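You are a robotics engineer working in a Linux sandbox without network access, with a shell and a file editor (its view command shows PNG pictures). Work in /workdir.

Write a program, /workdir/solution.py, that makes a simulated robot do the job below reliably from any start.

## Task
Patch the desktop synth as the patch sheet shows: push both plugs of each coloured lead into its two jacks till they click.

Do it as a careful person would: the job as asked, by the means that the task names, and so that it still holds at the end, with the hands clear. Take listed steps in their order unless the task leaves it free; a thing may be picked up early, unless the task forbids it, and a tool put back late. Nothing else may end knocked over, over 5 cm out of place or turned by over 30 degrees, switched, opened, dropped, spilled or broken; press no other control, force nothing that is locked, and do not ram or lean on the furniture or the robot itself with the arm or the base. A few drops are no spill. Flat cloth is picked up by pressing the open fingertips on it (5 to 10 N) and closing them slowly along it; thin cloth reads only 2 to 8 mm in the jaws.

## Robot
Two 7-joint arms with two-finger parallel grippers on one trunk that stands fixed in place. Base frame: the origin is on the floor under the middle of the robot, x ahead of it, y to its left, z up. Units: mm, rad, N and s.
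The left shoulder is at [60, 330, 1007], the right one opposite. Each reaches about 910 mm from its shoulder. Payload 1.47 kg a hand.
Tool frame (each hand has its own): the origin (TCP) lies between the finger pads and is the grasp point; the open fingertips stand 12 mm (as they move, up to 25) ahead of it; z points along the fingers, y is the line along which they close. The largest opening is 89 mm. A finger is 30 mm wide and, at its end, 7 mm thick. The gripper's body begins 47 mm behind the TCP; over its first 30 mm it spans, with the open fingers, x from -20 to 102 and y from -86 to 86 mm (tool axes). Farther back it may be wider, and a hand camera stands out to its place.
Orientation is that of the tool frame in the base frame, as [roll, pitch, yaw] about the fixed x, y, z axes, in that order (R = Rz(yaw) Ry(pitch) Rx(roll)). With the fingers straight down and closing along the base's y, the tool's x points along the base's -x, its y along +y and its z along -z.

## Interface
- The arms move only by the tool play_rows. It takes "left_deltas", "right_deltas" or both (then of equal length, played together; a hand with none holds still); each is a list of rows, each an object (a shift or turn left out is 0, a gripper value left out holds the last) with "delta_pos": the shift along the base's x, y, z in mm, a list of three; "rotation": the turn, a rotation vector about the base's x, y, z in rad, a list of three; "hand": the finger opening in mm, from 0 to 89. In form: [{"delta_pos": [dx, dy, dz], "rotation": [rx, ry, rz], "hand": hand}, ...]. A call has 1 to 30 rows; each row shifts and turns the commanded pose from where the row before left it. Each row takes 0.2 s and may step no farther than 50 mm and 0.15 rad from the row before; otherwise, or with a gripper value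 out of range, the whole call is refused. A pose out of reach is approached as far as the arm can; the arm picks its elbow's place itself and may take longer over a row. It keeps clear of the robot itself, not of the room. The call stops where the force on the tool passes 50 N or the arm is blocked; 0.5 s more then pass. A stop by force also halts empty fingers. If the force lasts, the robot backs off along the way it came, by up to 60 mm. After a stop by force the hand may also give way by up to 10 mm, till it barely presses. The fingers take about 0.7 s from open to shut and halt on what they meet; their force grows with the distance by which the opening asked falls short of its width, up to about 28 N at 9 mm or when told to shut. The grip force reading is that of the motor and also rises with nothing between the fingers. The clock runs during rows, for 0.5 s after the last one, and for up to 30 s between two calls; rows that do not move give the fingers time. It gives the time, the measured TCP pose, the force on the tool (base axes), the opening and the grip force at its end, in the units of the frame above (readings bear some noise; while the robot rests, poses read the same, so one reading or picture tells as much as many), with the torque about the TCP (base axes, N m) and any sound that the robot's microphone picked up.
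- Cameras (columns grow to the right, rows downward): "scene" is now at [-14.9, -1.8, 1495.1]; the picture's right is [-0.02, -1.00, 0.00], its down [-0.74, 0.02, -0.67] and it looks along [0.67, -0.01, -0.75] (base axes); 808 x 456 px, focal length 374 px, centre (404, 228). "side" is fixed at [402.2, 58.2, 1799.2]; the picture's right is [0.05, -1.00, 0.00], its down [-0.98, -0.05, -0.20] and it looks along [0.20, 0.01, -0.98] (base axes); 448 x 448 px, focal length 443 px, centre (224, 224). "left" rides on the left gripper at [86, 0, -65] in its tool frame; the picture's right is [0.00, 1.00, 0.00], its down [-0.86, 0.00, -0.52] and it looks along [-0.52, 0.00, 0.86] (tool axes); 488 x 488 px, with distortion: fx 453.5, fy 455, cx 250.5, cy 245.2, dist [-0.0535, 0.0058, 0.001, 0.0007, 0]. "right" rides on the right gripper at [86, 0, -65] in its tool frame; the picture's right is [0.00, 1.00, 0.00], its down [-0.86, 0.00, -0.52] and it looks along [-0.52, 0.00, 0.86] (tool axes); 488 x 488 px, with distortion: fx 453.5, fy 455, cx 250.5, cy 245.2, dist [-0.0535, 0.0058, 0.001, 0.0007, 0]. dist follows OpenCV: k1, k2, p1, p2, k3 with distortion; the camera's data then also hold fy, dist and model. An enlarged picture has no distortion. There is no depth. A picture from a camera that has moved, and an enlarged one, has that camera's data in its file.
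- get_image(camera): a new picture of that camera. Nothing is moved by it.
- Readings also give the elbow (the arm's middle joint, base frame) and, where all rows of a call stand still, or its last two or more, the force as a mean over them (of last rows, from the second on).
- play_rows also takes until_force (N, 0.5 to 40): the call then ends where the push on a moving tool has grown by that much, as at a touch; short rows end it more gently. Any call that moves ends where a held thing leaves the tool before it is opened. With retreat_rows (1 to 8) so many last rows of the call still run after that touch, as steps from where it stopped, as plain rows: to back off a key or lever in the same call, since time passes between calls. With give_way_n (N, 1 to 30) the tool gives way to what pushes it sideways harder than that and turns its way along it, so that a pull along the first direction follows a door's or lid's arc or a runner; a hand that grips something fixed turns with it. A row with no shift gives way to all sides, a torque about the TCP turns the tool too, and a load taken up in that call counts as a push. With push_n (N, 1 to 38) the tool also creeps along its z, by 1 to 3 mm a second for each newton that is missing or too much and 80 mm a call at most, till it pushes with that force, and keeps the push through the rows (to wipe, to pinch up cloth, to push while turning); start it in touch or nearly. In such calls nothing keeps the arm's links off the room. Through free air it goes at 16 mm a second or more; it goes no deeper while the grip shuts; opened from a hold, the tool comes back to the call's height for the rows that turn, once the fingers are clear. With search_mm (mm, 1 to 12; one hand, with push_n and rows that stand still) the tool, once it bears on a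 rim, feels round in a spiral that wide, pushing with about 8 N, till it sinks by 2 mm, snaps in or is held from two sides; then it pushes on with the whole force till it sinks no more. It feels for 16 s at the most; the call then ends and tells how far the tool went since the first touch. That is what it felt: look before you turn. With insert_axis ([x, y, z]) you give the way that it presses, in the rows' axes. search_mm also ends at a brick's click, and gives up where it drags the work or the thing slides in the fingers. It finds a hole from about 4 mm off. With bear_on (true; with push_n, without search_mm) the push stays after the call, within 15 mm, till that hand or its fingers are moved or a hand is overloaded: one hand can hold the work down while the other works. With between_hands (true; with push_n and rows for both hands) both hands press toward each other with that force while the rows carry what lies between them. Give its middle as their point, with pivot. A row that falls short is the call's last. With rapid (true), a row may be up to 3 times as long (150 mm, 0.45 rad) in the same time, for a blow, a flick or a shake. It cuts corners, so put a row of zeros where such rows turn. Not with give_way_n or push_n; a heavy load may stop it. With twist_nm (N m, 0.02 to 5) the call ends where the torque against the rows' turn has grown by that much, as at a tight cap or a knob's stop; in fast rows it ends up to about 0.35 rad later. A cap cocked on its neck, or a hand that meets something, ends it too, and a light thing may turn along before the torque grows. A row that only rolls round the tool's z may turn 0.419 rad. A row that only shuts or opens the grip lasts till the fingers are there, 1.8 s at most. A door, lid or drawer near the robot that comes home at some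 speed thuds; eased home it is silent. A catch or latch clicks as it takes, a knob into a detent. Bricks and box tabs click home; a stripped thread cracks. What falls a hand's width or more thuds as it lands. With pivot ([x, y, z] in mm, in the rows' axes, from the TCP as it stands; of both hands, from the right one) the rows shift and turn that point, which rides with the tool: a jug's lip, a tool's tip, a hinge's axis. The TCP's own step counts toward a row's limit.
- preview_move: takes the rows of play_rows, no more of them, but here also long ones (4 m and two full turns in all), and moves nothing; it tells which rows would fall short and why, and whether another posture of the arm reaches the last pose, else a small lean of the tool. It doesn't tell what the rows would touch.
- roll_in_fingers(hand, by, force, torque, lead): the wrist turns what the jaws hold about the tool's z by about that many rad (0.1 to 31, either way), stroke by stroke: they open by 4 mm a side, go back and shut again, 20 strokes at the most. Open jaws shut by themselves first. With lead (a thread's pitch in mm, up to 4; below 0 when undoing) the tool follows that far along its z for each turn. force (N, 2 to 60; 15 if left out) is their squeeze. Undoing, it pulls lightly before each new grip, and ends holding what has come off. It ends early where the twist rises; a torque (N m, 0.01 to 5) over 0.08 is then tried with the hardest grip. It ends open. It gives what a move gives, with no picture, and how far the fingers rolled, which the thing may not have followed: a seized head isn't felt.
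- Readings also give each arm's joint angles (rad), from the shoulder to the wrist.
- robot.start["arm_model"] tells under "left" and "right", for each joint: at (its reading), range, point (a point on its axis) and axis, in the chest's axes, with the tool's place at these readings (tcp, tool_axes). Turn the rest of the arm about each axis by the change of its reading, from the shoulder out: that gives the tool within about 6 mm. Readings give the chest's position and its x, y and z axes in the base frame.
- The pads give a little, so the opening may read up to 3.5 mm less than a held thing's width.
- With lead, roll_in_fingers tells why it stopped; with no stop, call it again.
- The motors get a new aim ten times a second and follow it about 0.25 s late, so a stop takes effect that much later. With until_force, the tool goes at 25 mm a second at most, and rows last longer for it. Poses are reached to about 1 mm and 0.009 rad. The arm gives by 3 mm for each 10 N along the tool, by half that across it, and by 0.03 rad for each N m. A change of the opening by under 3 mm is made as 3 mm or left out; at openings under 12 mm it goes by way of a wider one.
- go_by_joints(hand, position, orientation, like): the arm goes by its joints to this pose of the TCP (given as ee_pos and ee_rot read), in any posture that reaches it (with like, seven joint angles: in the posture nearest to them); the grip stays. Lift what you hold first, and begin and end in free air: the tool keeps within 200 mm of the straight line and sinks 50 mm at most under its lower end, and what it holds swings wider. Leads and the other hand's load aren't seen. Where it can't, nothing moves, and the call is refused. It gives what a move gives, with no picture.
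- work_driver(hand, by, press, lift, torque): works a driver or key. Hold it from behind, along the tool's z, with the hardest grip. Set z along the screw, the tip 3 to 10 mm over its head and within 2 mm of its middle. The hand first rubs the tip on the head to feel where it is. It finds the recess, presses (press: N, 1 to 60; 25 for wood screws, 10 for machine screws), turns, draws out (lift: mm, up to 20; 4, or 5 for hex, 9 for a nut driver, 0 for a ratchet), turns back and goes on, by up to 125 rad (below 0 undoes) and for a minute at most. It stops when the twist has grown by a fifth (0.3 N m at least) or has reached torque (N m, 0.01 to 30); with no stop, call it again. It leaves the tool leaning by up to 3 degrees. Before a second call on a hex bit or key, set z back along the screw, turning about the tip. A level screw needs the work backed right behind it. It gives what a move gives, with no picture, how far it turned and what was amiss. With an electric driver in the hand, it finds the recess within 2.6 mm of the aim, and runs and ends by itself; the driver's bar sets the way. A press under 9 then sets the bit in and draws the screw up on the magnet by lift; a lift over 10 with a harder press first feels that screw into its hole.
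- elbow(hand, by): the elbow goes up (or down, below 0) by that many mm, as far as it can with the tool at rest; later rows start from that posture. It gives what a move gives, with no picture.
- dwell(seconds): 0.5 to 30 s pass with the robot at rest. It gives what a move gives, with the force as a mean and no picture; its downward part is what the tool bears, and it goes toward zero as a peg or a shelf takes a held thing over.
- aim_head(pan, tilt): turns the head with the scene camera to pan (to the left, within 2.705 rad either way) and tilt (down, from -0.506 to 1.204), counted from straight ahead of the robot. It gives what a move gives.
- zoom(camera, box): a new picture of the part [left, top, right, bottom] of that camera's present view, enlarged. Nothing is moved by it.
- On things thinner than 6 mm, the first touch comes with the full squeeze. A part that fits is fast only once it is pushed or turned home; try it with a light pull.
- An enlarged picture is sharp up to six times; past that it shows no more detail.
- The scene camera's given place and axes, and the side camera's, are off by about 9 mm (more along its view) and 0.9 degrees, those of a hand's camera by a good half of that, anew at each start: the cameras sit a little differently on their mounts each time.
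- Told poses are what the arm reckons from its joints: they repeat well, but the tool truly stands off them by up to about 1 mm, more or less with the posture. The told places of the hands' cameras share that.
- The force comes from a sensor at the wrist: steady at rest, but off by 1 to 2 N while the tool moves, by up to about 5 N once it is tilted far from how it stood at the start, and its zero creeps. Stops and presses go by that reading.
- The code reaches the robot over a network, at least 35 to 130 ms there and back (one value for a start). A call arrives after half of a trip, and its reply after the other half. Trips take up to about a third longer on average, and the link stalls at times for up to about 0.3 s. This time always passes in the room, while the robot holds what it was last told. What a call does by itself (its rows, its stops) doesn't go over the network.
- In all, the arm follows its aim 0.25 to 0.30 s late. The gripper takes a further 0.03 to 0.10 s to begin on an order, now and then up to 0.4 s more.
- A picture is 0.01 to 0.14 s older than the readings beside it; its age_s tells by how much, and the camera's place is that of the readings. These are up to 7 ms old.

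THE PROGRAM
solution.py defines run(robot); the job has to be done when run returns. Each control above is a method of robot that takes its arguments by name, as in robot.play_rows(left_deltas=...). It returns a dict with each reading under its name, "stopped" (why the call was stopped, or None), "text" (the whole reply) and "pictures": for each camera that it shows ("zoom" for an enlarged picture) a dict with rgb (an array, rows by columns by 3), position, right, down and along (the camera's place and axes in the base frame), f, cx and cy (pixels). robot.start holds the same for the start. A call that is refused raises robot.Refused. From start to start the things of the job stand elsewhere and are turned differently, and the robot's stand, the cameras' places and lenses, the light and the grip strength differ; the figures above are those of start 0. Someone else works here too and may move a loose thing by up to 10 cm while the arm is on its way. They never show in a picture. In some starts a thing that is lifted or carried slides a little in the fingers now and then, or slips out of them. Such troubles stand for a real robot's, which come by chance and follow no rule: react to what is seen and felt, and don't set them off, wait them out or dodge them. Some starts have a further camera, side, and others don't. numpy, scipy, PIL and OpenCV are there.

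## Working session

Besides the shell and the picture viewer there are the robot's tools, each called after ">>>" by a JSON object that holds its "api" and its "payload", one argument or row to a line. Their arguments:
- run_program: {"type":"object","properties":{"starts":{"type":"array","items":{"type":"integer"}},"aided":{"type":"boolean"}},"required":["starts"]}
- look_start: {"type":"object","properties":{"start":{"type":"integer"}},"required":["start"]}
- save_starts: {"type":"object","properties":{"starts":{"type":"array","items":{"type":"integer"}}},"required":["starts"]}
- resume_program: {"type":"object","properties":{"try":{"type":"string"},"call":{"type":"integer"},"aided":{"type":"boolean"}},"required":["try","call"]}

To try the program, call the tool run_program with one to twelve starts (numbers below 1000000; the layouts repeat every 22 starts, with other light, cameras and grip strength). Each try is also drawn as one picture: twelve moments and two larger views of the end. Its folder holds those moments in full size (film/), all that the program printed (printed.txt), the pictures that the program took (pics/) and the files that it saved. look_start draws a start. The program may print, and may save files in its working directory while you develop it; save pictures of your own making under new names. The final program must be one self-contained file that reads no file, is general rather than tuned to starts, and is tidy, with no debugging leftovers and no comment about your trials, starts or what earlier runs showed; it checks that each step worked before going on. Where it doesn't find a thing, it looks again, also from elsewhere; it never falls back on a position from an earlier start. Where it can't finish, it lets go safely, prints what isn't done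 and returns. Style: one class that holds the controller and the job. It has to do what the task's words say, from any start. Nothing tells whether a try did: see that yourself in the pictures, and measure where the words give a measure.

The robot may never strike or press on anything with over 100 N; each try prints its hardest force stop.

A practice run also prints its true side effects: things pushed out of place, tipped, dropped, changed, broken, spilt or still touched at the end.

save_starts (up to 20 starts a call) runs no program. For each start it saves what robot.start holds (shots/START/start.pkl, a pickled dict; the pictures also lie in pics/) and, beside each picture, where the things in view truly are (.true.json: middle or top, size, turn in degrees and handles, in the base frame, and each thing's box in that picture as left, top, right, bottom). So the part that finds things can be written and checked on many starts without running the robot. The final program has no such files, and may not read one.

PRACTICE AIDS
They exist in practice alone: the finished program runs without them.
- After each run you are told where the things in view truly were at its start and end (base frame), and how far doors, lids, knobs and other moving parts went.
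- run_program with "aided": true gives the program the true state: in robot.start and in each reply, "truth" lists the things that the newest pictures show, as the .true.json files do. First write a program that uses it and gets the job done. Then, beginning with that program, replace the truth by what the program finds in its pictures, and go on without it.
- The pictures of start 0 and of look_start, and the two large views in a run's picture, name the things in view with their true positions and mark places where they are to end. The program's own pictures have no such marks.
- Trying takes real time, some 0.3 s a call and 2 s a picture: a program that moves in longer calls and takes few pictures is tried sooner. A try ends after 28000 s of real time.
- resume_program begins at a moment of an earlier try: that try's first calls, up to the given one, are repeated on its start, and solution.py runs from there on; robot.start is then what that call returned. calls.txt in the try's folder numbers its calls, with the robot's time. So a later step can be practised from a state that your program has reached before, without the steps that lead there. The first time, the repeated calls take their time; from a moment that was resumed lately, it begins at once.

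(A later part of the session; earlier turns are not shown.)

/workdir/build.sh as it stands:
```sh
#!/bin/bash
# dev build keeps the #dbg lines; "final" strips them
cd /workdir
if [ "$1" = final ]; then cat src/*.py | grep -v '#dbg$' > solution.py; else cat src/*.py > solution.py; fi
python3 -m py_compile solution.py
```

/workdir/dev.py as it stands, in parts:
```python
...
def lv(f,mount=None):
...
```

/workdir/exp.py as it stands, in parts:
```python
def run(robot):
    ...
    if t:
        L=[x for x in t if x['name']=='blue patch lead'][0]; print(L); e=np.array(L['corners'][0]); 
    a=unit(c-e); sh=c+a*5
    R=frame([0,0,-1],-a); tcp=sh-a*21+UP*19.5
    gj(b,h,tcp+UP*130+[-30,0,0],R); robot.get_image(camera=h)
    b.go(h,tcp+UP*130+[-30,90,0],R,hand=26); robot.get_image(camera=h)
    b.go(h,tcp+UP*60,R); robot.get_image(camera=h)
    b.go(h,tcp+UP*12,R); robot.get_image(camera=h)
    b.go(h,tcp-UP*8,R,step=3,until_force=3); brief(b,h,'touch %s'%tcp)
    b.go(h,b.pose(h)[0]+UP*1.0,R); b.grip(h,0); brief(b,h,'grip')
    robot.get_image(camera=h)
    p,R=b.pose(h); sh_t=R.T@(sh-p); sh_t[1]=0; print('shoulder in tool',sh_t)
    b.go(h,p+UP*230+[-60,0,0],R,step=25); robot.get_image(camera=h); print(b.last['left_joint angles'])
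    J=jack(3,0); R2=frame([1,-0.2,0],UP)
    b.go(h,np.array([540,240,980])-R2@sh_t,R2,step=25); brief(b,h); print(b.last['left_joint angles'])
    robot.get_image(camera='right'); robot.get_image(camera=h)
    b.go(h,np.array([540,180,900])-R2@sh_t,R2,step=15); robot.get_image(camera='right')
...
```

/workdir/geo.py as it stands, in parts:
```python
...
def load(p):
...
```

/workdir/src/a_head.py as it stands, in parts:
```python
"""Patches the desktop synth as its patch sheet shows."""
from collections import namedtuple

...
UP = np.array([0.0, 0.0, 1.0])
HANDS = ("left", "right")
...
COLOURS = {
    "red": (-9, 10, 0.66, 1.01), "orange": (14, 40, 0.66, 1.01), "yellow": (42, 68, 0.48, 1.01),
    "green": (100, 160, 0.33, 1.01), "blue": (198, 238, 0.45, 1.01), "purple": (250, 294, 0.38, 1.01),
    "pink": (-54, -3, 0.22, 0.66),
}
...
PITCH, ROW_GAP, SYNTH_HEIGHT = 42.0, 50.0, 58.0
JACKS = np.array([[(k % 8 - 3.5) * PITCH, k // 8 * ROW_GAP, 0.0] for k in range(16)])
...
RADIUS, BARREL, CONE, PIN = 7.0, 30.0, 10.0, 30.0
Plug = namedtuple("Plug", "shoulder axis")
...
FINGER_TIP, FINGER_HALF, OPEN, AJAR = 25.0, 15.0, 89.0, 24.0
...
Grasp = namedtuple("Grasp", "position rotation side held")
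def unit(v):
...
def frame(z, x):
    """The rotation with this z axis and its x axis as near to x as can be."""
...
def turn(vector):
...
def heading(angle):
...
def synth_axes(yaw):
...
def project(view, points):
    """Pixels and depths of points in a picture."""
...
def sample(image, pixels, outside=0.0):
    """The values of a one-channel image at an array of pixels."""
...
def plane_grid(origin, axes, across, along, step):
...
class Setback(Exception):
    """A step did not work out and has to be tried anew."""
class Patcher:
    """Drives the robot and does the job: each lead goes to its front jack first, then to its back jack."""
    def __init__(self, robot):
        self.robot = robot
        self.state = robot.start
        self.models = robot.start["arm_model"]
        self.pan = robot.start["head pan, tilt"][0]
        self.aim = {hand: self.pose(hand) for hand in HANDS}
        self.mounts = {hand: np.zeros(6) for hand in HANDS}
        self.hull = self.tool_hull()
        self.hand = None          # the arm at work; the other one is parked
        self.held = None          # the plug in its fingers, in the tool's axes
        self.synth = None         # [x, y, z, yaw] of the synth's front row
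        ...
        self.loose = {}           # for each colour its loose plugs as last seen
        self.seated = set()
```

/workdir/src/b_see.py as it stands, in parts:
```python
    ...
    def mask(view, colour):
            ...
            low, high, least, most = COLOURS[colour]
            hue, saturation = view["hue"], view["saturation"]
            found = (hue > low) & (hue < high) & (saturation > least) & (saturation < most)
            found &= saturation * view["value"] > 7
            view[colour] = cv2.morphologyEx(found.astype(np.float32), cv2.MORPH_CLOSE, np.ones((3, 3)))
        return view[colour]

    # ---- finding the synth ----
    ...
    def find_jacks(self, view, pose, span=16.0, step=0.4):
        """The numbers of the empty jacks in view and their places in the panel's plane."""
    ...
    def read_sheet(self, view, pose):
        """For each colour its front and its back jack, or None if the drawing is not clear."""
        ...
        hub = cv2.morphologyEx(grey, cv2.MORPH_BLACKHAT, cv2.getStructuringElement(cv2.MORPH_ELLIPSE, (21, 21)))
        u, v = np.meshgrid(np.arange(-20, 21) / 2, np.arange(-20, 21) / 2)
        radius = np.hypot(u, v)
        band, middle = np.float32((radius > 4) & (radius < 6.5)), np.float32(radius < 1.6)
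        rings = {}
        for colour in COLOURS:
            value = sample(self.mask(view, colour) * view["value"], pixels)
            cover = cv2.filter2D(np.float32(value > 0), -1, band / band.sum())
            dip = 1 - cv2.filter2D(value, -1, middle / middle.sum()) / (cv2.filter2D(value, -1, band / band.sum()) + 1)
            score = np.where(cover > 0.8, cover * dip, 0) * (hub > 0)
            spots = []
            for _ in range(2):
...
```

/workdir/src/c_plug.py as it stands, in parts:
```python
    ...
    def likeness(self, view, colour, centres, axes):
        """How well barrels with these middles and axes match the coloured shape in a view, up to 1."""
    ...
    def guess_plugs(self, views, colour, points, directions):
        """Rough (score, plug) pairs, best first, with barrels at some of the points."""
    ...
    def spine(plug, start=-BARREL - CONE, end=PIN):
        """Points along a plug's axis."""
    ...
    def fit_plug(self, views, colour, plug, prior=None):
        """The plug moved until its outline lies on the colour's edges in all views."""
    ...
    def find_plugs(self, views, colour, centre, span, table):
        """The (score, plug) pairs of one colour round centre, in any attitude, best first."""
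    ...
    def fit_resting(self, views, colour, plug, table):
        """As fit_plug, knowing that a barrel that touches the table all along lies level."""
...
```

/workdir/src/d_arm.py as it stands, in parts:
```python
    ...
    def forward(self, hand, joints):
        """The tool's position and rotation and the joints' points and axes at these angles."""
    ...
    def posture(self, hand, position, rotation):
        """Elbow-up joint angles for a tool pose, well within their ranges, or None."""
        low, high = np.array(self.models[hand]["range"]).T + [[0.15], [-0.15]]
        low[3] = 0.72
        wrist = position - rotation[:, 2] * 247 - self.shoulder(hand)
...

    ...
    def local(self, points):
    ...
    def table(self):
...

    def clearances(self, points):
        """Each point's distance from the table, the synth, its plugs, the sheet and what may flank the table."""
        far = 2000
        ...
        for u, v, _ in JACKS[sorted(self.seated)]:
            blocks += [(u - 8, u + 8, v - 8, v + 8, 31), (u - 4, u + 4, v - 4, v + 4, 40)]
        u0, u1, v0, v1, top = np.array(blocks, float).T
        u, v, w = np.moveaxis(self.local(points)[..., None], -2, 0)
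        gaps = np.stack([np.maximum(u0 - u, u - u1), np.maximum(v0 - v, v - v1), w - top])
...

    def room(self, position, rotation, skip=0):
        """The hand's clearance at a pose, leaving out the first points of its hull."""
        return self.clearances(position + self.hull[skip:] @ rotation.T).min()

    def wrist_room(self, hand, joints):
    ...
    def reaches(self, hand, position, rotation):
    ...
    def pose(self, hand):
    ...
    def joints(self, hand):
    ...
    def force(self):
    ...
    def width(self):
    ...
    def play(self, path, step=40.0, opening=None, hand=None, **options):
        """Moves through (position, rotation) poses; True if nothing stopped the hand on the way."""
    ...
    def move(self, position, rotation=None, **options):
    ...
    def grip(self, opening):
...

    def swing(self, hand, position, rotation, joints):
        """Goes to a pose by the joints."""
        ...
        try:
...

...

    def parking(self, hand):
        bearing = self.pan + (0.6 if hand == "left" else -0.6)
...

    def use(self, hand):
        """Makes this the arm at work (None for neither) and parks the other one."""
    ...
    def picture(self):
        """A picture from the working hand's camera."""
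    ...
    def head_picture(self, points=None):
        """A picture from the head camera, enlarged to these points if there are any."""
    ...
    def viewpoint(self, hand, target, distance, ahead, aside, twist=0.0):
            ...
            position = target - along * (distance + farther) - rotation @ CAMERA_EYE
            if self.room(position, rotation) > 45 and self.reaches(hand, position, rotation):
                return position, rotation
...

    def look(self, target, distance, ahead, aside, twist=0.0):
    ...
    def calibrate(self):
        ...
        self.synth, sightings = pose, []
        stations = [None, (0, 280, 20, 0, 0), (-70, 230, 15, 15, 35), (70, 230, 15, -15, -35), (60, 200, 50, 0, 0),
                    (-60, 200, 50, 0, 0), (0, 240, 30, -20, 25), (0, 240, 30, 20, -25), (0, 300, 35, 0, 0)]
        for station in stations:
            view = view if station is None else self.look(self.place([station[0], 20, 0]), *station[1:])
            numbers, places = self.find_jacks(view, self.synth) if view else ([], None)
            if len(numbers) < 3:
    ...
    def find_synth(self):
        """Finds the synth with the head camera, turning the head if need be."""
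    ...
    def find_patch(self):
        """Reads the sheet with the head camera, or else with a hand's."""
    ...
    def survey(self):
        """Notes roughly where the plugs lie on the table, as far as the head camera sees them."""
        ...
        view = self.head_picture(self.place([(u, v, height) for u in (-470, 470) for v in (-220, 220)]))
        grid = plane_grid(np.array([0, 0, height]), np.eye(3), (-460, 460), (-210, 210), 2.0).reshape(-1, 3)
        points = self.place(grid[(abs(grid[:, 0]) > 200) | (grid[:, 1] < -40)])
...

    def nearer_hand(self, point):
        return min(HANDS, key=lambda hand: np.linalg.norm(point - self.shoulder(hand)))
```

View /workdir/v/a.png

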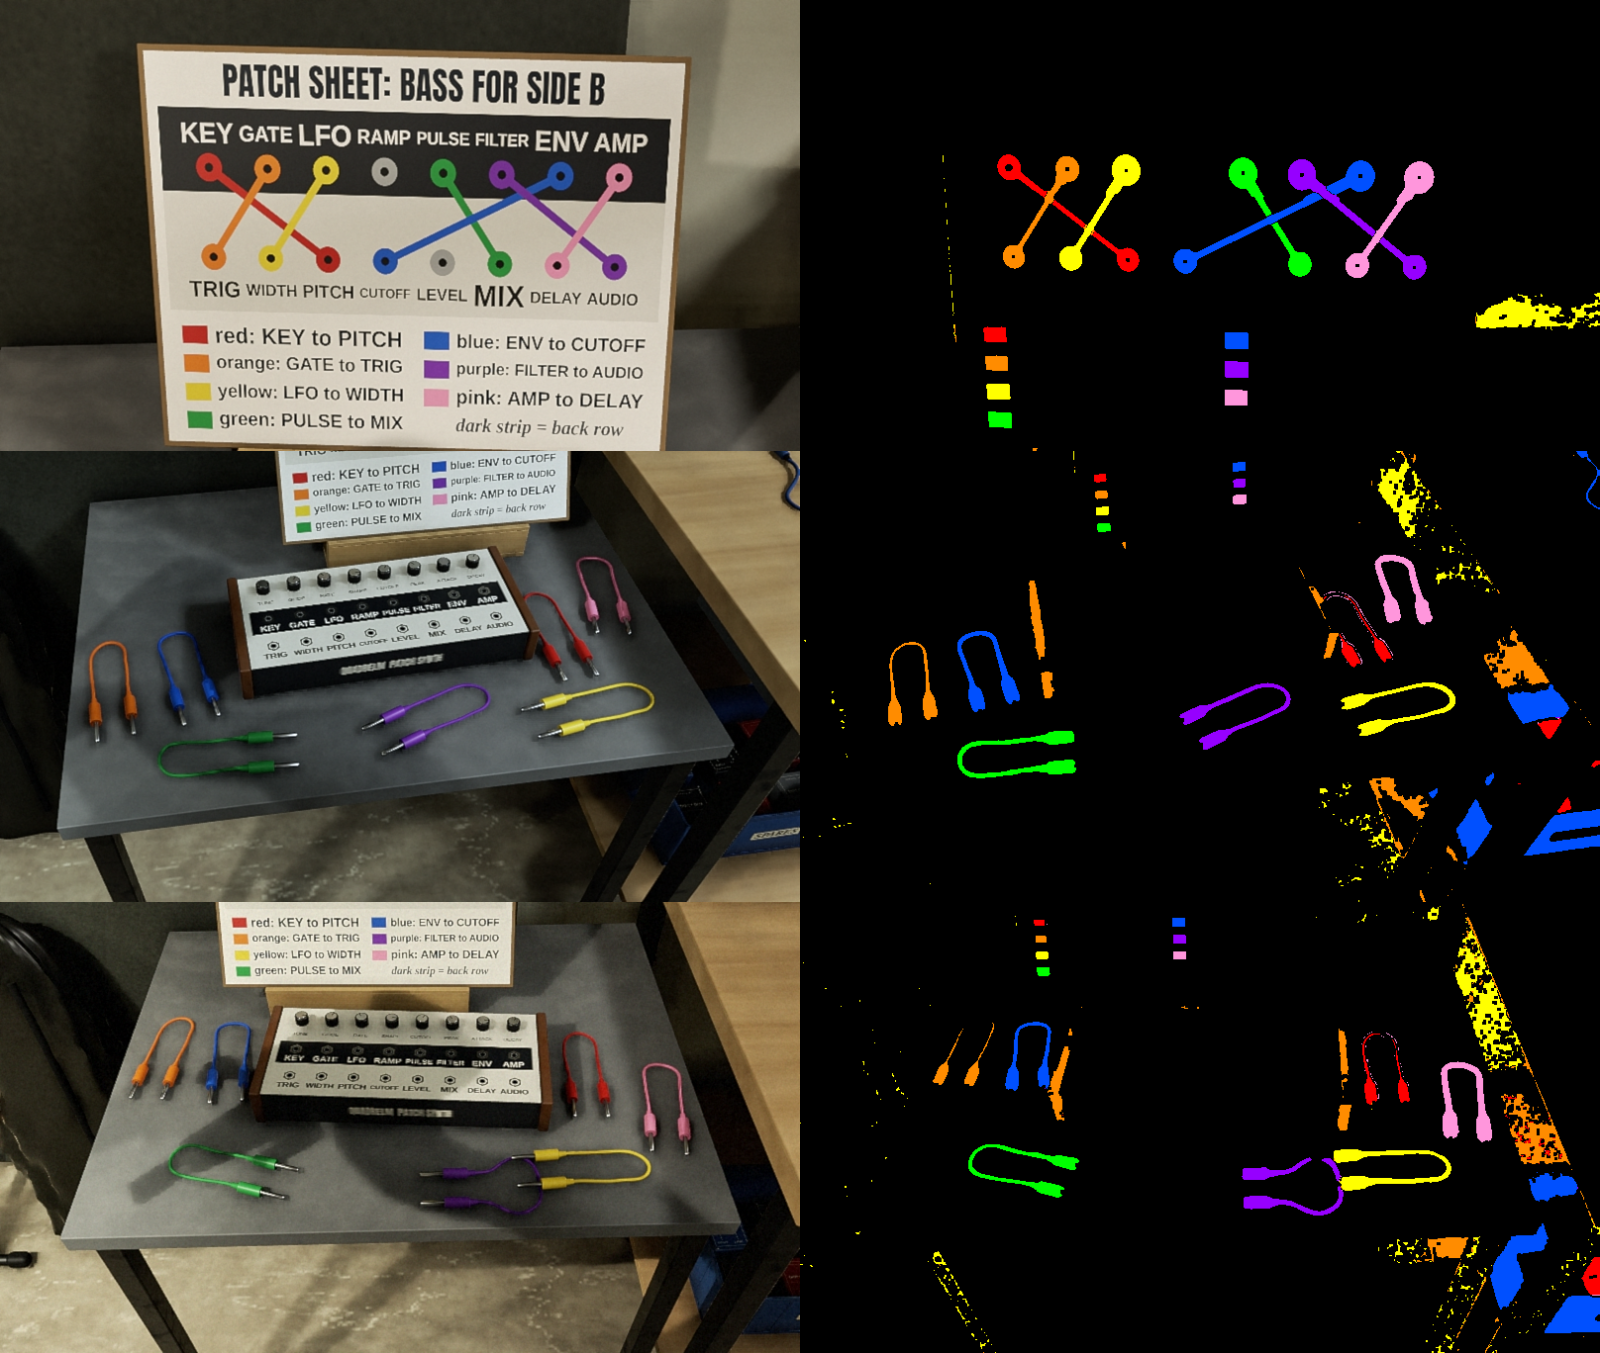

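```bash
cd /workdir/src && python3 - <<'EOF'
s=open('b_see.py').read()
s=s.replace('''            hue, saturation = view["hue"], view["saturation"]
            found = (hue > low) & (hue < high) & (saturation > least) & (saturation < most)
            found &= saturation * view["value"] > 7
''','''            hue, saturation = view["hue"], view["saturation"]
            chroma = saturation * view["value"] * ((hue > low) & (hue < high))
            core = chroma * ((saturation > least) & (saturation < most) & (chroma > 7))
            peak = cv2.dilate(cv2.morphologyEx(core, cv2.MORPH_OPEN, np.ones((2, 2))), np.ones((5, 5)))
            found = (peak > 0) & (chroma > 0.45 * peak)
''')
s=s.replace('''        band, middle = np.float32((radius > 4) & (radius < 6.5)), np.float32(radius < 1.6)
''','''        zones = [radius < 1.6, (radius > 4) & (radius < 6.5), (radius > 11.5) & (radius < 14)]
        middle, band, beyond = (np.float32(zone) / zone.sum() for zone in zones)
''')
s=s.replace('np.arange(-20, 21) / 2, np.arange(-20, 21) / 2','np.arange(-28, 29) / 2, np.arange(-28, 29) / 2')
s=s.replace('''            cover = cv2.filter2D(np.float32(value > 0), -1, band / band.sum())
            dip = 1 - cv2.filter2D(value, -1, middle / middle.sum()) / (cv2.filter2D(value, -1, band / band.sum()) + 1)
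            score = np.where(cover > 0.8, cover * dip, 0) * (hub > 0)
''','''            cover = cv2.filter2D(np.float32(value > 0), -1, band - beyond)
            dip = 1 - cv2.filter2D(value, -1, middle) / (cv2.filter2D(value, -1, band) + 1)
            score = np.where(cover > 0.65, cover * dip, 0)
''')
open('b_see.py','w').write(s)

s=open('d_arm.py').read()
s=s.replace('.T + [[0.15], [-0.15]]','.T + [[0.27], [-0.27]]').replace('low[3] = 0.72','low[3], high[3] = 0.72, 2.9')
s=s.replace('''    def clearances(self, points):
        """Each point's distance from the table, the synth, its plugs, the sheet and what may flank the table."""''','''    def clearances(self, points, cords=False):
        """Each point's distance from the table, the synth, its plugs, the sheet and what may flank the table.

        With cords, the room that the loops of patched leads may take counts too.
        """''')
s=s.replace('''(u - 4, u + 4, v - 4, v + 4, 40)]
''','''(u - 4, u + 4, v - 4, v + 4, 40)]
            blocks += [(u - 30, u + 30, v - 15, v + 30, 75)] * cords
''')
s=s.replace('''    def room(self, position, rotation, skip=0):
        """The hand's clearance at a pose, leaving out the first points of its hull."""
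        return self.clearances(position + self.hull[skip:] @ rotation.T).min()
''','''    def room(self, position, rotation, cords=False):
        """The hand's clearance at a pose."""
        return self.clearances(position + self.hull @ rotation.T, cords).min()
''')
a=s.index('    def swing('); b=s.index('    def parking(')
s=s[:a]+'''    def between(self, hand, first, last):
        """The tool poses on the way from one set of joint angles to another."""
        count = 3 + int(abs(last - first).max() / 0.15)
        return [self.forward(hand, first + (last - first) * t)[:2] for t in np.linspace(0, 1, count)]

    def swing(self, hand, position, rotation, joints):
        """Goes to a pose by the joints, or by rows along the same way where that is refused."""
        orientation = Rotation.from_matrix(rotation).as_euler("xyz").tolist()
        try:
            self.state = self.robot.go_by_joints(hand=hand, position=position.tolist(), orientation=orientation,
                                                 like=joints.tolist())
            self.trace(hand, position, 0, "joints")  #dbg
        except self.robot.Refused:
            self.log("REFUSED", self.joints(hand), joints)  #dbg
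            self.play(self.between(hand, self.joints(hand), joints)[1:-1] + [(position, rotation)], hand=hand)
        if self.state["stopped"] or np.linalg.norm(self.pose(hand)[0] - position) > 8:
            self.aim[hand] = self.pose(hand)
            raise Setback(f"the {hand} arm was stopped on its way")
        self.aim[hand] = position, rotation

    def travel(self, position, rotation, opening=None):
        """Takes the empty hand to a pose in free air, over whatever lies between."""
        hand = self.hand
        here, turned = self.aim[hand]
        ways = []
        for floor in self.table + np.array([0, 110, 150, 190, 240, 300]):
            start, end = (p + UP * max(0, floor - p[2]) for p in (here, position))
            first = self.joints(hand) if start[2] == here[2] else self.posture(hand, start, turned)
            last = self.posture(hand, end, rotation)
            if first is not None and last is not None:
                rooms = [self.room(*pose, cords=True) for pose in self.between(hand, first, last)]
                ways.append((min(rooms), start, end, last))
                if min(rooms) > 30:
                    break
        if not ways or max(way[0] for way in ways) < 0:
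            raise Setback("there is no free way for the arm")
        _, start, end, last = max(ways, key=lambda way: way[0])
        if start[2] > here[2] + 1:
            self.move(start)
        self.swing(hand, end, rotation, last)
        if (opening is not None and abs(opening - self.width()) > 3) or end[2] > position[2]:
            if not self.play([(position, rotation)] * 3, opening=opening):
                raise Setback("the hand was stopped on its way down")

'''+s[b:]
s=s.replace("if self.room(position, rotation) > 45 and","if self.room(position, rotation, cords=True) > 35 and")
s=s.replace('''(-70, 230, 15, 15, 35), (70, 230, 15, -15, -35), (60, 200, 50, 0, 0),
                    (-60, 200, 50, 0, 0), (0, 240, 30, -20, 25), (0, 240, 30, 20, -25), (0, 300, 35, 0, 0)]''','''(-70, 230, 15, 15, 30), (-60, 210, 43, 0, 0), (60, 210, 43, 0, 0),
                    (70, 230, 15, -15, -30), (0, 240, 30, -20, 0), (0, 240, 30, 20, 0), (0, 300, 35, 0, 0)]''')
s=s.replace('''            view = view if station is None else self.look(self.place([station[0], 20, 0]), *station[1:])
''','''            view = view if station is None else self.look(self.place([station[0], 20, 0]), *station[1:])
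''')
a=s.index('        grid = plane_grid(np.array([0, 0, height])'); b=s.index('    def nearer_hand')
s=s[:a]+'''        points = plane_grid(self.place([0, 0, height]), synth_axes(self.synth[3]), (-460, 460), (-230, 210), 2.0).reshape(-1, 3)
        box = self.place([(u, v, w) for u in (-200, 200) for v in (-37, 140) for w in (4, -SYNTH_HEIGHT)])
        hidden = np.zeros(view["grey"].shape, np.float32)
        cv2.fillConvexPoly(hidden, cv2.convexHull(project(view, box)[0].astype(np.int32)), 1)
        points = points[sample(hidden, project(view, points)[0]) < 0.5]
        directions = np.array([heading(angle) for angle in np.arange(36) * np.pi / 18])
        for colour in COLOURS:
            guesses = self.guess_plugs([view], colour, points, directions)
            self.loose[colour] = [plug for score, plug in guesses if score > 0.72][:2]
            self.log("survey", colour, [(round(float(s), 2), self.local(p.shoulder).round()) for s, p in guesses[:4]])  #dbg
            plugs = self.loose[colour]
            if len(plugs) == 2 and np.linalg.norm(plugs[0].shoulder - plugs[1].shoulder) < 90:
                self.widen(plugs)

    def widen(self, plugs):
        """Where plugs lie, the table is free of furniture."""
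        across = [self.local(plug.shoulder - plug.axis * BARREL / 2)[0] for plug in plugs]
        self.free_width = (min([self.free_width[0]] + [u - 48 for u in across]),
                           max([self.free_width[1]] + [u + 48 for u in across]))

'''+s[b:]
open('d_arm.py','w').write(s)
EOF
cat > e_plan.py <<'EOF'
    # ---- planning a grasp ----

    @staticmethod
    def grasp(plug, side, slant, gap, depth, flipped=False):
        """The grasp from one side with the fingers at slant (degrees) to the plug, the camera at its cord end.

        The fingertips end gap short of the shoulder and reach depth past the plug's axis.
        """
        sine, cosine = np.sin(np.radians(slant)), np.cos(np.radians(slant))
        rotation = frame(plug.axis * cosine - side * sine, (-plug.axis * sine - side * cosine) * (-1 if flipped else 1))
        position = (plug.shoulder - plug.axis * (gap + FINGER_HALF * sine + FINGER_TIP * cosine)
                    + side * (FINGER_HALF * abs(cosine) + FINGER_TIP * sine - depth))
        return Grasp(position, rotation, side, Plug((plug.shoulder - position) @ rotation, plug.axis @ rotation))

    @staticmethod
    def contact(held):
        """The length of barrel that lies between the pads."""
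        x, _, z = (held.shoulder - np.arange(0.25, BARREL, 0.5)[:, None] * held.axis).T
        return 0.5 * np.count_nonzero((abs(x) < FINGER_HALF) & (z < FINGER_TIP) & (z > -12))

    @staticmethod
    def holding(held, shoulder, axis, side):
        """The tool pose that puts the held plug at this place, with the hand on this side of it."""
        rotation = frame(axis, side) @ frame(held.axis, -UP).T
        return shoulder - rotation @ held.shoulder, rotation

    def upright(self, held, jack, height, bearing):
        """The tool pose, pointing along bearing, that holds the shoulder at this height over a jack."""
        return self.holding(held, self.place(JACKS[jack]) + UP * height, -UP, -heading(bearing))

    def insertion(self, hand, held, jack):
        """The cheapest (cost, bearing) at which the held plug can be set into a jack, or None."""
        reach = self.place(JACKS[jack]) - self.shoulder(hand)
        natural = (np.arctan2(reach[1], reach[0]) + self.synth[3]) / 2
        options = []
        for offset in np.radians([0, -12, 12, -25, 25, -40, 40, -55, 55]):
            room = self.room(*self.upright(held, jack, 16, natural + offset))
            if room > 1.5:
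                options.append((abs(offset) * 3 + max(0, 8 - room) * 0.3, natural + offset))
        for cost, bearing in sorted(options):
            if all(self.reaches(hand, *self.upright(held, jack, height, bearing)) for height in (12, 80)):
                return cost, bearing
        return None

    def clutter(self, views, grasp):
        """The share of the fingertips' room that every view shows taken by some lead."""
        tips = np.array([(x, sign * y, z) for x in range(-15, 16, 5) for y in (9, 12, 15, 18, 21)
                         for sign in (-1, 1) for z in (FINGER_TIP, FINGER_TIP - 5)])
        points = grasp.position + tips @ grasp.rotation.T
        for view in views:
            view.setdefault("leads", np.max([self.mask(view, colour) for colour in COLOURS], 0))
        return np.min([sample(view["leads"], project(view, points)[0]) for view in views], 0).mean() if views else 0

    def grasps(self, plug, slants, flips, views):
        """The (cost, grasp) pairs that keep the hand clear of everything, cheapest first."""
        level = abs(plug.axis[2]) < 0.1
        top = frame(plug.axis, UP if abs(plug.axis[2]) < 0.97 else -heading(self.synth[3]))
        found = []
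        for roll in np.radians([0, -7, 7] if level else [0, -15, 15, -30, 30, -50, 50, -70, 70, -90, 90, -120, 120, -150, 150, 180]):
            side = top[:, 0] * np.cos(roll) + top[:, 1] * np.sin(roll)
            for slant, gap, flipped in itertools.product(slants, (4, -1, -6), flips):
                for depth in (16, 12, 9, 7, 5.5, 4):
                    grasp = self.grasp(plug, side, slant, gap, depth, flipped)
                    gaps = self.clearances(grasp.position + self.hull @ grasp.rotation.T)
                    if gaps[:8].min() > (0.2 if level else 2) and gaps[8:].min() > 3:
                        break
                else:
                    continue
                contact = self.contact(grasp.held)
                if contact >= 8 and all(self.room(grasp.position + side * back, grasp.rotation) > 4 for back in (20, 45)):
                    cost = (0.35 * max(0, 15 - contact) + 0.6 * max(0, 5.5 - depth) + 0.5 * (gap < 3) + abs(roll)
                            + 0.25 * max(0, 10 - gaps[24:].min()) + 25 * self.clutter(views, grasp) + flipped)
                    found.append((cost, grasp))
        return sorted(found, key=lambda option: option[0])

    def can_take(self, hand, grasp):
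        return all(self.reaches(hand, grasp.position + grasp.side * back, grasp.rotation) for back in (0, 50))

    def plan_insertion(self, hand, plugs, jack, views=()):
        """The best (cost, plug, grasp) with which this arm can take one of the plugs to the jack, or None."""
        best, insertions = None, {}
        slants = (42, 50, 57, 65) if jack >= 8 else (50, 57, 65, 72, 79)
        for plug in plugs:
            for cost, grasp in self.grasps(plug, slants, (False,), views)[:60]:
                if best is not None and cost >= best[0]:
                    break
                key = tuple(np.round(grasp.held.shoulder, 1))
                if key not in insertions:
                    insertions[key] = self.insertion(hand, grasp.held, jack)
                if insertions[key] and (best is None or cost + insertions[key][0] < best[0]) and self.can_take(hand, grasp):
                    best = (cost + insertions[key][0], plug, grasp)
        return best

    def plan_shift(self, hand, plugs, views=()):
        """The best (cost, plug, grasp) with which this arm can take one of the plugs at all, or None."""
        options = [(cost, plug, grasp) for plug in plugs
                   for cost, grasp in self.grasps(plug, (90, 78, 102, 65, 115, 50, 130), (False, True), views)[:80]]
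        return next((option for option in sorted(options, key=lambda option: option[0]) if self.can_take(hand, option[2])), None)

EOF
cat > f_act.py <<'EOF'
    # ---- handling a plug ----

    def observe(self, colour, centre):
        """Looks at a place from two sides; the loose plugs of this colour there, and the views."""
        views = []
        for ahead, aside in ((24, 14), (6, -14), (30, -16), (10, 18)):
            view = self.look(centre, 235, ahead, aside)
            views += [view] if view else []
            if len(views) < 2:
                continue
            found = self.find_plugs(views[-2:], colour, centre, 105, self.table)
            self.log("found", colour, [(round(float(s), 2), self.local(p.shoulder).round(1), p.axis) for s, p in found])  #dbg
            taken = self.place(JACKS[sorted(self.seated)])
            plugs = [plug for score, plug in found
                     if score > 0.74 and np.all(np.linalg.norm(taken - plug.shoulder, axis=1) > 10)]
            if plugs or not self.glimpse(views[-1], colour):
                return plugs, views[-2:]
        return [], views

    def glimpse(self, view, colour):
        return self.mask(view, colour).sum() > 500

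    def take(self, colour, plug, grasp, views):
        """Closes the fingers on a plug, after a last look from close by."""
        self.travel(grasp.position + grasp.side * 45, grasp.rotation, opening=AJAR)
        close = self.picture()
        score, seen = self.fit_resting(views + [close], colour, plug, self.table)
        near = self.likeness(close, colour, seen.shoulder - seen.axis * BARREL / 2, seen.axis)
        self.log("close", score, near, seen.shoulder - plug.shoulder, seen.axis - plug.axis)  #dbg
        if near < 0.6 or np.linalg.norm(seen.shoulder - plug.shoulder) > 4:
            raise Setback("the plug is no longer where it was")
        spin = np.cross(plug.axis, seen.axis)
        rotation = turn(spin * [0, 0, 1]) @ grasp.rotation
        middle, moved = (p.shoulder - p.axis * BARREL / 2 for p in (plug, seen))
        position = moved + turn(spin * [0, 0, 1]) @ (grasp.position - middle)
        self.move(position + grasp.side * 14, rotation, step=15)
        on_table = (position + self.hull[:8] @ rotation.T)[:, 2].min() < self.table + 3
        if not self.move(position - UP * 3 * on_table, step=2.5, until_force=3):
            self.shift(grasp.side * 1.2)
        short = (self.pose(self.hand)[0] - position) @ grasp.side
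        self.log("touch", short, self.force())  #dbg
        if short > 4:
            self.shift(grasp.side * 45)
            raise Setback("the fingers met something above the plug")
        self.grip(0)
        position, rotation = self.pose(self.hand)
        self.held = Plug((seen.shoulder - position) @ rotation * [1, 0, 1], unit(seen.axis @ rotation * [1, 0, 1]))
        self.log("grip", self.width(), self.held.shoulder, np.degrees(np.arctan2(self.held.axis[0], self.held.axis[2])), self.contact(self.held))  #dbg
        if not self.holds():
            self.let_go(grasp.side * 45)
            raise Setback("the fingers did not close on the barrel alone")

    def holds(self):
        return 12.3 < self.width() < 15.6

    def let_go(self, retreat):
        self.aim[self.hand] = self.pose(self.hand)[0], self.aim[self.hand][1]
        self.grip(AJAR)
        self.held = None
        self.shift(retreat, step=15)

    def check_hold(self, colour):
        """Makes sure that the plug is still in the fingers, and notes if it has slid."""
        if not self.holds():
            raise Setback("the plug slipped out of the fingers")
        view = self.picture()
        position, rotation = self.pose(self.hand)
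        expected = Plug(position + rotation @ self.held.shoulder, rotation @ self.held.axis)

        def prior(plug):
            shift, lean = (plug.shoulder - expected.shoulder) @ rotation, (plug.axis - expected.axis) @ rotation
            return np.append(shift * [0.5, 1, 0.5], lean * [12, 60, 12])

        score, plug = self.fit_plug([view], colour, expected, prior)
        self.log("in hand", score, (plug.shoulder - expected.shoulder) @ rotation, (plug.axis - expected.axis) @ rotation)  #dbg
        return view

    def carry(self, waypoints, rotation, gently):
        """Leads the held plug's shoulder through waypoints while the tool turns to this rotation.

        Each waypoint comes with the share of the turn that is done by then.
        """
        hand = self.hand
        position, turned = self.aim[hand]
        last = self.posture(hand, waypoints[-1][0] - rotation @ self.held.shoulder, rotation)
        if last is None:
            raise Setback("the end of the way is out of reach")
        first = self.joints(hand)
        start, done, path = position + turned @ self.held.shoulder, 0.0, []
        for point, share in waypoints:
            count = 1 + int(max(np.linalg.norm(point - start) / 30, (share - done) * abs(last - first).max() / 0.1))
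            for t in np.linspace(0, 1, count + 1)[1:]:
                part = done + (share - done) * t
                now = turned if part == 0 else rotation if part == 1 else self.forward(hand, first + (last - first) * part)[1]
                path.append((self.within_reach(start + (point - start) * t - now @ self.held.shoulder, now), now))
            start, done = point, share
        self.log("carry room", min(self.room(*pose) for pose in path[2:]), len(path))  #dbg
        if not self.play(path, step=30, **({"until_force": 9} if gently else {})):
            raise Setback("the lead caught on something")

    def within_reach(self, position, rotation):
        """The position, drawn toward the shoulder as far as the arm needs."""
        inward = unit((self.shoulder(self.hand) - position) * [1, 1, 0])
        for back in (0, 10, 20, 35, 50, 70, -20, -40):
            if self.posture(self.hand, position + inward * back, rotation) is not None:
                return position + inward * back
        return position

    def lifted(self, side, height):
        """The waypoints that take the held plug off its place and up to this height."""
        position, rotation = self.aim[self.hand]
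        clear = position + rotation @ self.held.shoulder + side * 30
        return [(clear, 0.0), (clear + UP * max(0, height - clear[2]), 0.0)]

    def round_synth(self, side):
        """The waypoints that lift a whole lead and bring it round to the front of the synth."""
        waypoints = self.lifted(side, self.table + 225)
        u, v, w = self.local(waypoints[-1][0])
        if v > -110:
            waypoints.append((self.place([u - np.clip(u, -20, 20), -130, w]), 0.0))
        return waypoints

    def bring(self, jack, side, bearing):
        """Carries the held plug to above a jack, so that the lead's other end stays in front of the synth."""
        rotation = self.upright(self.held, jack, 0, bearing)[1]
        u, v, _ = JACKS[jack]
        if jack < 8:
            waypoints = self.round_synth(side)
            start, _, height = self.local(waypoints[-1][0])
            aside = np.clip(start - u, -70, 70)
            waypoints += [(self.place([u + aside * 1.5, -150, height]), 1.0), (self.place([u + aside * 1.3, -150, 115]), 1.0),
                          (self.place([u + aside * 0.4, -100, 62]), 1.0), (self.place([u, 0, 50]), 1.0)]
        else:
            waypoints = self.lifted(side, self.table + 85)
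            start, _, _ = self.local(waypoints[-1][0])
            waypoints += [(self.place([(start + u) / 2, -65, 84]), 1.0), (self.place([u, 10, 84]), 1.0),
                          (self.place([u, v, 72]), 1.0), (self.place([u, v, 50]), 1.0)]
        self.carry(waypoints, rotation, gently=jack >= 8)

    def lay(self, colour, side, jack):
        """Puts the held plug down in front of the synth, along the rows, where it can be taken for the jack."""
        tethered = jack >= 8
        anchor = JACKS[self.patch[colour][0]][0]
        others = [self.spine(plug, -130) for name, plugs in self.loose.items() if name != colour for plug in plugs]
        position, rotation = self.aim[self.hand]
        present = rotation @ self.held.axis
        options = []
        for u, v, angle in itertools.product((-70, -35, 0, 35, 70), (-105, -125), np.radians([-115, -90, 90, 115])):
            axis = heading(self.synth[3] + angle)
            plug = Plug(self.place([anchor + u, v, RADIUS - SYNTH_HEIGHT]) + axis * BARREL / 2, axis)
            crowd = max([0] + [45 - cdist(self.spine(plug, -70), other).min() for other in others])
            outward = self.local(plug.shoulder + axis * 20)[0] - self.local(plug.shoulder)[0]
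            cost = 0.15 * crowd + np.arccos(np.clip(axis @ present, -1, 1)) + abs(u) / 70 + tethered * (outward * u < 0)
            options.append((cost, plug))
        for _, plug in sorted(options, key=lambda option: option[0]):
            position, rotation = self.holding(self.held, plug.shoulder, plug.axis, UP)
            lowest = (position + self.hull @ rotation.T)[:, 2].min()
            position = position + UP * max(0, self.table + 1 - lowest)
            if (self.room(position + UP * 6, rotation) > 4 and self.can_take(self.hand, Grasp(position, rotation, UP, None))
                    and any(self.plan_insertion(hand, [plug], jack) for hand in HANDS)):
                break
        else:
            raise Setback("there is no place to put the plug down")
        self.log("lay at", self.local(plug.shoulder), plug.axis)  #dbg
        shoulder = position + rotation @ self.held.shoulder
        if tethered:
            waypoints = self.lifted(side, self.table + 45) + [(shoulder + UP * 45, 1.0)]
        else:
            waypoints = self.round_synth(side)
            behind = shoulder - unit(synth_axes(self.synth[3])[:, 0] * (plug.axis @ synth_axes(self.synth[3])[:, 0])) * 130
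            waypoints += [(behind + UP * 215, 1.0), (behind + UP * 150, 1.0), (shoulder + UP * 45, 1.0)]
        self.carry(waypoints + [(shoulder + UP * 12, 1.0)], rotation, gently=tethered)
        if not self.shift(-UP * 15, step=2.5, until_force=3):
            self.shift(UP * 1.2)
        self.let_go(UP * 50)
        self.loose[colour] = [plug]

    def height(self, jack):
        """How far the held plug's shoulder stands above the panel."""
        position, rotation = self.pose(self.hand)
        return (position + rotation @ self.held.shoulder)[2] - self.synth[2]

    def enter(self, jack, bearing, offset):
        """Dabs the pin round the jack until it drops into the hole; the offset at which it did."""
        ahead, aside = heading(bearing), heading(bearing + np.pi / 2)
        spots = [(a, 0) for a in (0, 2, -2, 4, -4)] + [(a, b) for a in (1, -1, 3, -3) for b in (1.9, -1.9)]
        spots += [(a, 0) for a in (6, -6, 8, -8, 10, -10)] + [(a, b) for a in (5, -5) for b in (1.9, -1.9)]
        for a, b in spots:
            spot = offset + ahead * a + aside * b
            position, rotation = self.upright(self.held, jack, 0, bearing)
            self.move(position + spot + UP * 34, rotation, step=8)
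            self.move(position + spot + UP * 21, step=2, until_force=3.5)
            height = self.height(jack)
            self.log("peck", a, b, height, self.force())  #dbg
            if not self.holds():
                raise Setback("the plug slipped out of the fingers")
            if height < 24.5:
                return spot
            self.shift(UP * (34 - height), step=8)
        raise Setback("the pin did not find the hole")

    def press(self, jack, lowest):
        """Pushes the held plug down, at most to this height of its shoulder; True once it has clicked."""
        rest = self.force()[2]
        while self.height(jack) > lowest and self.force()[2] - rest < 38:
            steps = np.clip((self.height(jack) - lowest) / 2, 1.5, 4)
            going = self.play([(self.aim[self.hand][0] - UP * steps, self.aim[self.hand][1])] * 2, step=2)
            self.log("press", self.height(jack), self.force(), self.heard)  #dbg
            if "snap" in self.heard or "click" in self.heard:
                return True
            if not going or not self.holds():
                break
        return False

    def ease(self):
        """Takes the push off the plug."""
        position, rotation = self.aim[self.hand]
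        self.move(np.append(position[:2], self.pose(self.hand)[0][2]), rotation, step=5)

    def lowest(self):
        """The least height of the held plug's shoulder at which the hand is clear, straight down from here."""
        position, rotation = self.pose(self.hand)
        height = self.height(None)
        drops = np.arange(0, height + 2.6, 0.5)
        clear = [self.room(position - UP * drop, rotation) > 0.9 for drop in drops] + [False]
        return height - drops[max(clear.index(False) - 1, 0)]

    def regrip(self, jack, bearing):
        """Takes the plug that stands in the jack anew, higher up, so that it can be pushed home."""
        position, rotation = self.pose(self.hand)
        shoulder = position + rotation @ self.held.shoulder
        foot = shoulder * [1, 1, 0] + UP * self.synth[2]
        present = np.degrees(np.arccos(self.held.axis[2]))
        for slant, gap in itertools.product((min(present, 60), 50, 42, 35, 28, 70), (6, 9)):
            grasp = self.grasp(Plug(shoulder, -UP), -heading(bearing), slant, gap, 17)
            home = grasp.position + foot - shoulder
            if self.room(home - UP * 1.5, grasp.rotation) > 2 and self.reaches(self.hand, home, grasp.rotation):
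                break
        else:
            raise Setback("there is no room to push the plug home")
        self.log("regrip", slant, gap)  #dbg
        self.grip(20)
        self.move(grasp.position, grasp.rotation, step=8)
        self.grip(0)
        self.held = grasp.held
        if not self.holds():
            raise Setback("the plug was not gripped anew")

    def insert(self, colour, jack, bearing):
        """Sets the held plug into the jack below it and pushes until it clicks."""
        view = self.check_hold(colour)
        numbers, places = self.find_jacks(view, self.synth, span=8.0)
        offset = np.median(places - self.place(JACKS[numbers]), 0) if len(numbers) > 1 else np.zeros(3)
        self.log("hover", numbers, offset @ synth_axes(self.synth[3]))  #dbg
        self.enter(jack, bearing, np.zeros(3))
        lowest = self.lowest()
        clicked = self.press(jack, lowest if lowest < -1 else max(lowest + 1.5, 8))
        self.ease()
        if not clicked:
            self.regrip(jack, bearing)
            clicked = self.press(jack, -2.5)
            self.ease()
        rotation = self.aim[self.hand][1]
        self.let_go(-rotation[:, 2] * 45 + UP * 20)
        if not clicked:
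            raise Setback("the plug did not click")
        self.seated.add(jack)

EOF
cat > g_job.py <<'EOF'
    # ---- the job ----

    def places(self, colour, jack):
        """Where to look for a loose plug of this colour, the likeliest place first."""
        known = self.loose.get(colour, [])
        places = [np.mean([plug.shoulder - plug.axis * BARREL / 2 for plug in known], 0)] if known else []
        if jack >= 8:
            u = JACKS[self.patch[colour][0]][0]
            return places + [self.place(p) for p in ((u, -85, -30), (u - 90, -85, -30), (u + 90, -85, -30), (u, 30, 10))]
        height = RADIUS - SYNTH_HEIGHT
        spots = [(u, -125, height) for u in (0, -150, 150, -300, 300)] + [(u, v, height) for u in (-300, 300) for v in (20, 130)]
        return places + [self.place(spot) for spot in spots + [(-90, 30, 10), (90, 30, 10)]]

    def hands_for(self, colour, jack, place):
        """The arms in the order in which they are tried for a plug near this place."""
        def cost(hand):
            plan = self.plan_insertion(hand, self.loose.get(colour, []), jack)
            far = [np.linalg.norm((point - self.shoulder(hand))[:2]) for point in (place, self.place(JACKS[jack]))]
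            return max(far[0], far[1] - 130) + (-200 if plan else 0) - 40 * (hand == self.hand)
        return sorted(HANDS, key=cost)

    def fetch(self, colour, jack):
        """Finds and takes a plug of this colour; its grasp and whether that one suits the jack."""
        for place in self.places(colour, jack):
            self.use(self.hands_for(colour, jack, place)[0])
            plugs, views = self.observe(colour, place)
            if plugs:
                break
        else:
            self.loose[colour] = []
            raise Setback("no loose plug was found")
        self.loose[colour] = plugs
        self.widen(plugs)
        other = HANDS[1 - HANDS.index(self.hand)]
        plan = self.plan_insertion(self.hand, plugs, jack, views)
        direct = plan is not None
        if not direct and not self.plan_insertion(other, plugs, jack, views):
            plan = self.plan_shift(self.hand, plugs, views)
        if plan is None:
            self.use(other)
            plugs, views = self.observe(colour, plugs[0].shoulder)
            plan = self.plan_insertion(self.hand, plugs, jack, views)
            direct = plan is not None
            plan = plan or self.plan_shift(self.hand, plugs, views)
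        if plan is None:
            raise Setback("the plug lies where the fingers cannot take it")
        cost, plug, grasp = plan
        self.log("plan", self.hand, "direct" if direct else "shift", cost, self.local(plug.shoulder), grasp.side, grasp.held.shoulder, np.degrees(np.arccos(grasp.held.axis[2])))  #dbg
        self.take(colour, plug, grasp, views)
        self.loose[colour] = []
        return grasp, direct

    def connect(self, colour, jack):
        """One go at getting a plug of this colour into the jack, or to where the next go can."""
        grasp, direct = self.fetch(colour, jack)
        insertion = self.insertion(self.hand, self.held, jack) if direct else None
        if insertion is None:
            self.lay(colour, grasp.side, jack)
        else:
            self.bring(jack, grasp.side, insertion[1])
            self.insert(colour, jack, insertion[1])

    def recover(self):
        """Frees the hand after a setback."""
        if self.hand is None:
            return
        if self.held is not None:
            self.let_go(UP * 40)

    def work(self):
        for hand in HANDS:
            position, rotation = self.parking(hand)
            self.swing(hand, position, rotation, self.posture(hand, position, rotation))
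        self.find_synth()
        self.find_patch()
        self.use(self.nearer_hand(self.synth[:3]))
        self.use(None)
        self.survey()

        def depth(colour):
            return np.mean([self.local(plug.shoulder)[1] + abs(self.local(plug.shoulder)[0]) / 3 for plug in self.loose[colour]] or [500])

        for colour in sorted(self.patch, key=depth):
            for jack in self.patch[colour]:
                for _ in range(4):
                    if jack not in self.seated and (jack < 8 or self.patch[colour][0] in self.seated):
                        self.log("==== ", colour, jack)  #dbg
                        try:
                            self.connect(colour, jack)
                        except Setback as setback:
                            self.log("SETBACK", colour, jack, setback)  #dbg
                            self.head_picture(self.place([(u, v, 0) for u in (-300, 300) for v in (-200, 200)]))  #dbg
                            self.recover()
        self.use(None)
        self.head_picture(self.place([(u, v, 0) for u in (-300, 300) for v in (-200, 200)]))  #dbg

    def run(self):
        try:
            self.work()
        except Setback as setback:
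            print(f"Stopped: {setback}.")
        missing = [f"{colour} ({'front' if jack < 8 else 'back'} row)"
                   for colour, jacks in self.patch.items() for jack in jacks if jack not in self.seated]
        print("Not plugged in: " + ", ".join(missing) if missing else "All leads are patched.")

EOF
cat > y_dbg.py <<'EOF'
    def log(self, *items):  #dbg
        np.set_printoptions(precision=2, suppress=True, linewidth=200)  #dbg
        with open("log.txt", "a") as f:  #dbg
            print("%7.1f #%d" % (self.state["time_s"], CALLS[0]), *[round(float(i), 2) if isinstance(i, (float, np.floating)) else i for i in items], file=f)  #dbg
  #dbg
    def trace(self, hand, goal, rows, options):  #dbg
        notes = [l[:170] for l in self.state["text"].splitlines() if not l.startswith(("time_s", "left_", "right_", "chest", "head pan", "stopped in row", "stops so far", "left joints", "right joints"))]  #dbg
        odd = notes or (self.state["stopped"] and "until_force" not in options)  #dbg
        self.log("  NOTE" if odd else "   .", hand[0], rows, options, "off", self.pose(hand)[0] - goal, "F", self.state[hand + "_wrist_force"], "q", self.joints(hand), (self.state["stopped"] or "")[:90], notes)  #dbg
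  #dbg
EOF
cat > z_run.py <<'EOF'

def run(robot):
    robot = Counted(robot)  #dbg
    Patcher(robot).run()
CALLS = [0]  #dbg
class Counted:  #dbg
    def __init__(self, robot): self.r, self.start, self.Refused = robot, robot.start, robot.Refused  #dbg
    def __getattr__(self, name):  #dbg
        def call(**k):  #dbg
            CALLS[0] += 1  #dbg
            return getattr(self.r, name)(**k)  #dbg
        return call  #dbg
EOF
sed -i 's/^from collections import namedtuple/import itertools\nfrom collections import namedtuple/' a_head.py; sed -i 's/^        self.seated = set()/        self.seated = set()\n        self.heard = ""/' a_head.py
cd /workdir; ./build.sh; cat > t.py <<'EOF'
from dev import *
class R: start=pickle.load(open('shots/0/start.pkl','rb'))
p=Patcher(R); p.synth=np.array([673.6,18.3,788.7,-0.073]); p.free_width=(-430,420)
for r in (0,6,9,10,14,21):
    fs=sorted(glob.glob(f'runs/010_start{r}/pics/*zoom.png'))
    S={0:[673,18,789,-.07],6:[664,-81,789,.02],9:[553,364,789,.84],10:[677,-190,789,.04],14:[656,9,789,-.01],21:[666,-73,789,-.03]}[r]
    print(r,p.read_sheet(lv(fs[1]),np.array(S)))
for name,pl,j in (('blue',Plug(np.array([714.,284,737.7]),unit([-1,-.09,0])),3),('blue2',Plug(np.array([598.6,54.8,749.6]),unit([-.58,.44,-.69])),14),('green',Plug(np.array([534.,192,737.7]),unit([-.36,-.93,0])),5),('pink',Plug(np.array([615.,-352,737.7]),unit([-1,0,0])),6)):
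    for h in HANDS:
        t=time.time(); r=p.plan_insertion(h,[pl],j); print(name,h,round(time.time()-t,2),r and (round(r[0],2),r[2].side,r[2].held,p.contact(r[2].held),p.insertion(h,r[2].held,j)))
        t=time.time(); r=p.plan_shift(h,[pl]); print('    shift',round(time.time()-t,2),r and (round(r[0],2),r[2].side,r[2].held))
EOF
python3 t.py
```

```text
0 {'red': (2, 8), 'orange': (0, 9), 'yellow': (1, 10), 'green': (5, 12), 'blue': (3, 14), 'purple': (7, 13), 'pink': (6, 15)}
6 {'red': (2, 8), 'orange': (0, 9), 'yellow': (1, 10), 'green': (5, 12), 'blue': (3, 14), 'purple': (7, 13), 'pink': (6, 15)}
9 {'red': (2, 8), 'orange': (0, 9), 'yellow': (1, 10), 'green': (5, 12), 'blue': (3, 14), 'purple': (7, 13), 'pink': (6, 15)}
10 {'red': (2, 8), 'orange': (0, 9), 'yellow': (1, 10), 'green': (5, 12), 'blue': (3, 14), 'purple': (7, 13), 'pink': (6, 15)}
14 {'red': (2, 8), 'orange': (0, 9), 'yellow': (1, 10), 'green': (5, 12), 'blue': (3, 14), 'purple': (7, 13), 'pink': (6, 15)}
21 {'red': (2, 8), 'orange': (0, 9), 'yellow': (1, 10), 'green': (5, 12), 'blue': (3, 14), 'purple': (7, 13), 'pink': (6, 15)}
blue left 0.08 (np.float64(1.52), array([-0.01,  0.12,  0.99]), Plug(shoulder=array([-8.78, -0.  , 25.55]), axis=array([-0.98, -0.  ,  0.19])), np.float64(21.0), (np.float64(0.0), np.float64(-0.2572388340946608)))
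    shift 0.09 (np.float64(0.0), array([0., 0., 1.]), Plug(shoulder=array([-19. ,  -0. ,  19.5]), axis=array([-1., -0.,  0.])))
blue right 0.07 None
    shift 0.09 None
blue2 left 0.11 (np.float64(0.0), array([-0.55,  0.42,  0.73]), Plug(shoulder=array([-18.34,  -0.  ,  27.31]), axis=array([-0.91,  0.  ,  0.42])), np.float64(24.5), (np.float64(0.0), np.float64(-0.3213261927841749)))
    shift 0.4 (np.float64(0.0), array([-0.55,  0.42,  0.73]), Plug(shoulder=array([-19.,   0.,  13.]), axis=array([-1.,  0., -0.])))
blue2 right 0.11 (np.float64(0.0), array([-0.55,  0.42,  0.73]), Plug(shoulder=array([-18.34,  -0.  ,  27.31]), axis=array([-0.91,  0.  ,  0.42])), np.float64(24.5), (np.float64(0.0), np.float64(0.13895777338542167)))
    shift 0.4 (np.float64(0.0), array([-0.55,  0.42,  0.73]), Plug(shoulder=array([-19.,   0.,  13.]), axis=array([-1.,  0., -0.])))
green left 0.04 (np.float64(0.0), array([0., 0., 1.]), Plug(shoulder=array([-18.88,   0.  ,  25.98]), axis=array([-0.98,  0.  ,  0.19])), np.float64(25.0), (np.float64(0.0), np.float64(-0.31216151881031057)))
    shift 0.1 (np.float64(0.0), array([0., 0., 1.]), Plug(shoulder=array([-19. ,   0. ,  19.5]), axis=array([-1.,  0.,  0.])))
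green right 0.16 None
    shift 0.1 (np.float64(0.0), array([0., 0., 1.]), Plug(shoulder=array([-17.77,   0.  ,  18.79]), axis=array([-0.98,  0.  , -0.21])))
pink left 0.03 None
    shift 0.08 None
pink right 0.03 None
    shift 0.08 None
```

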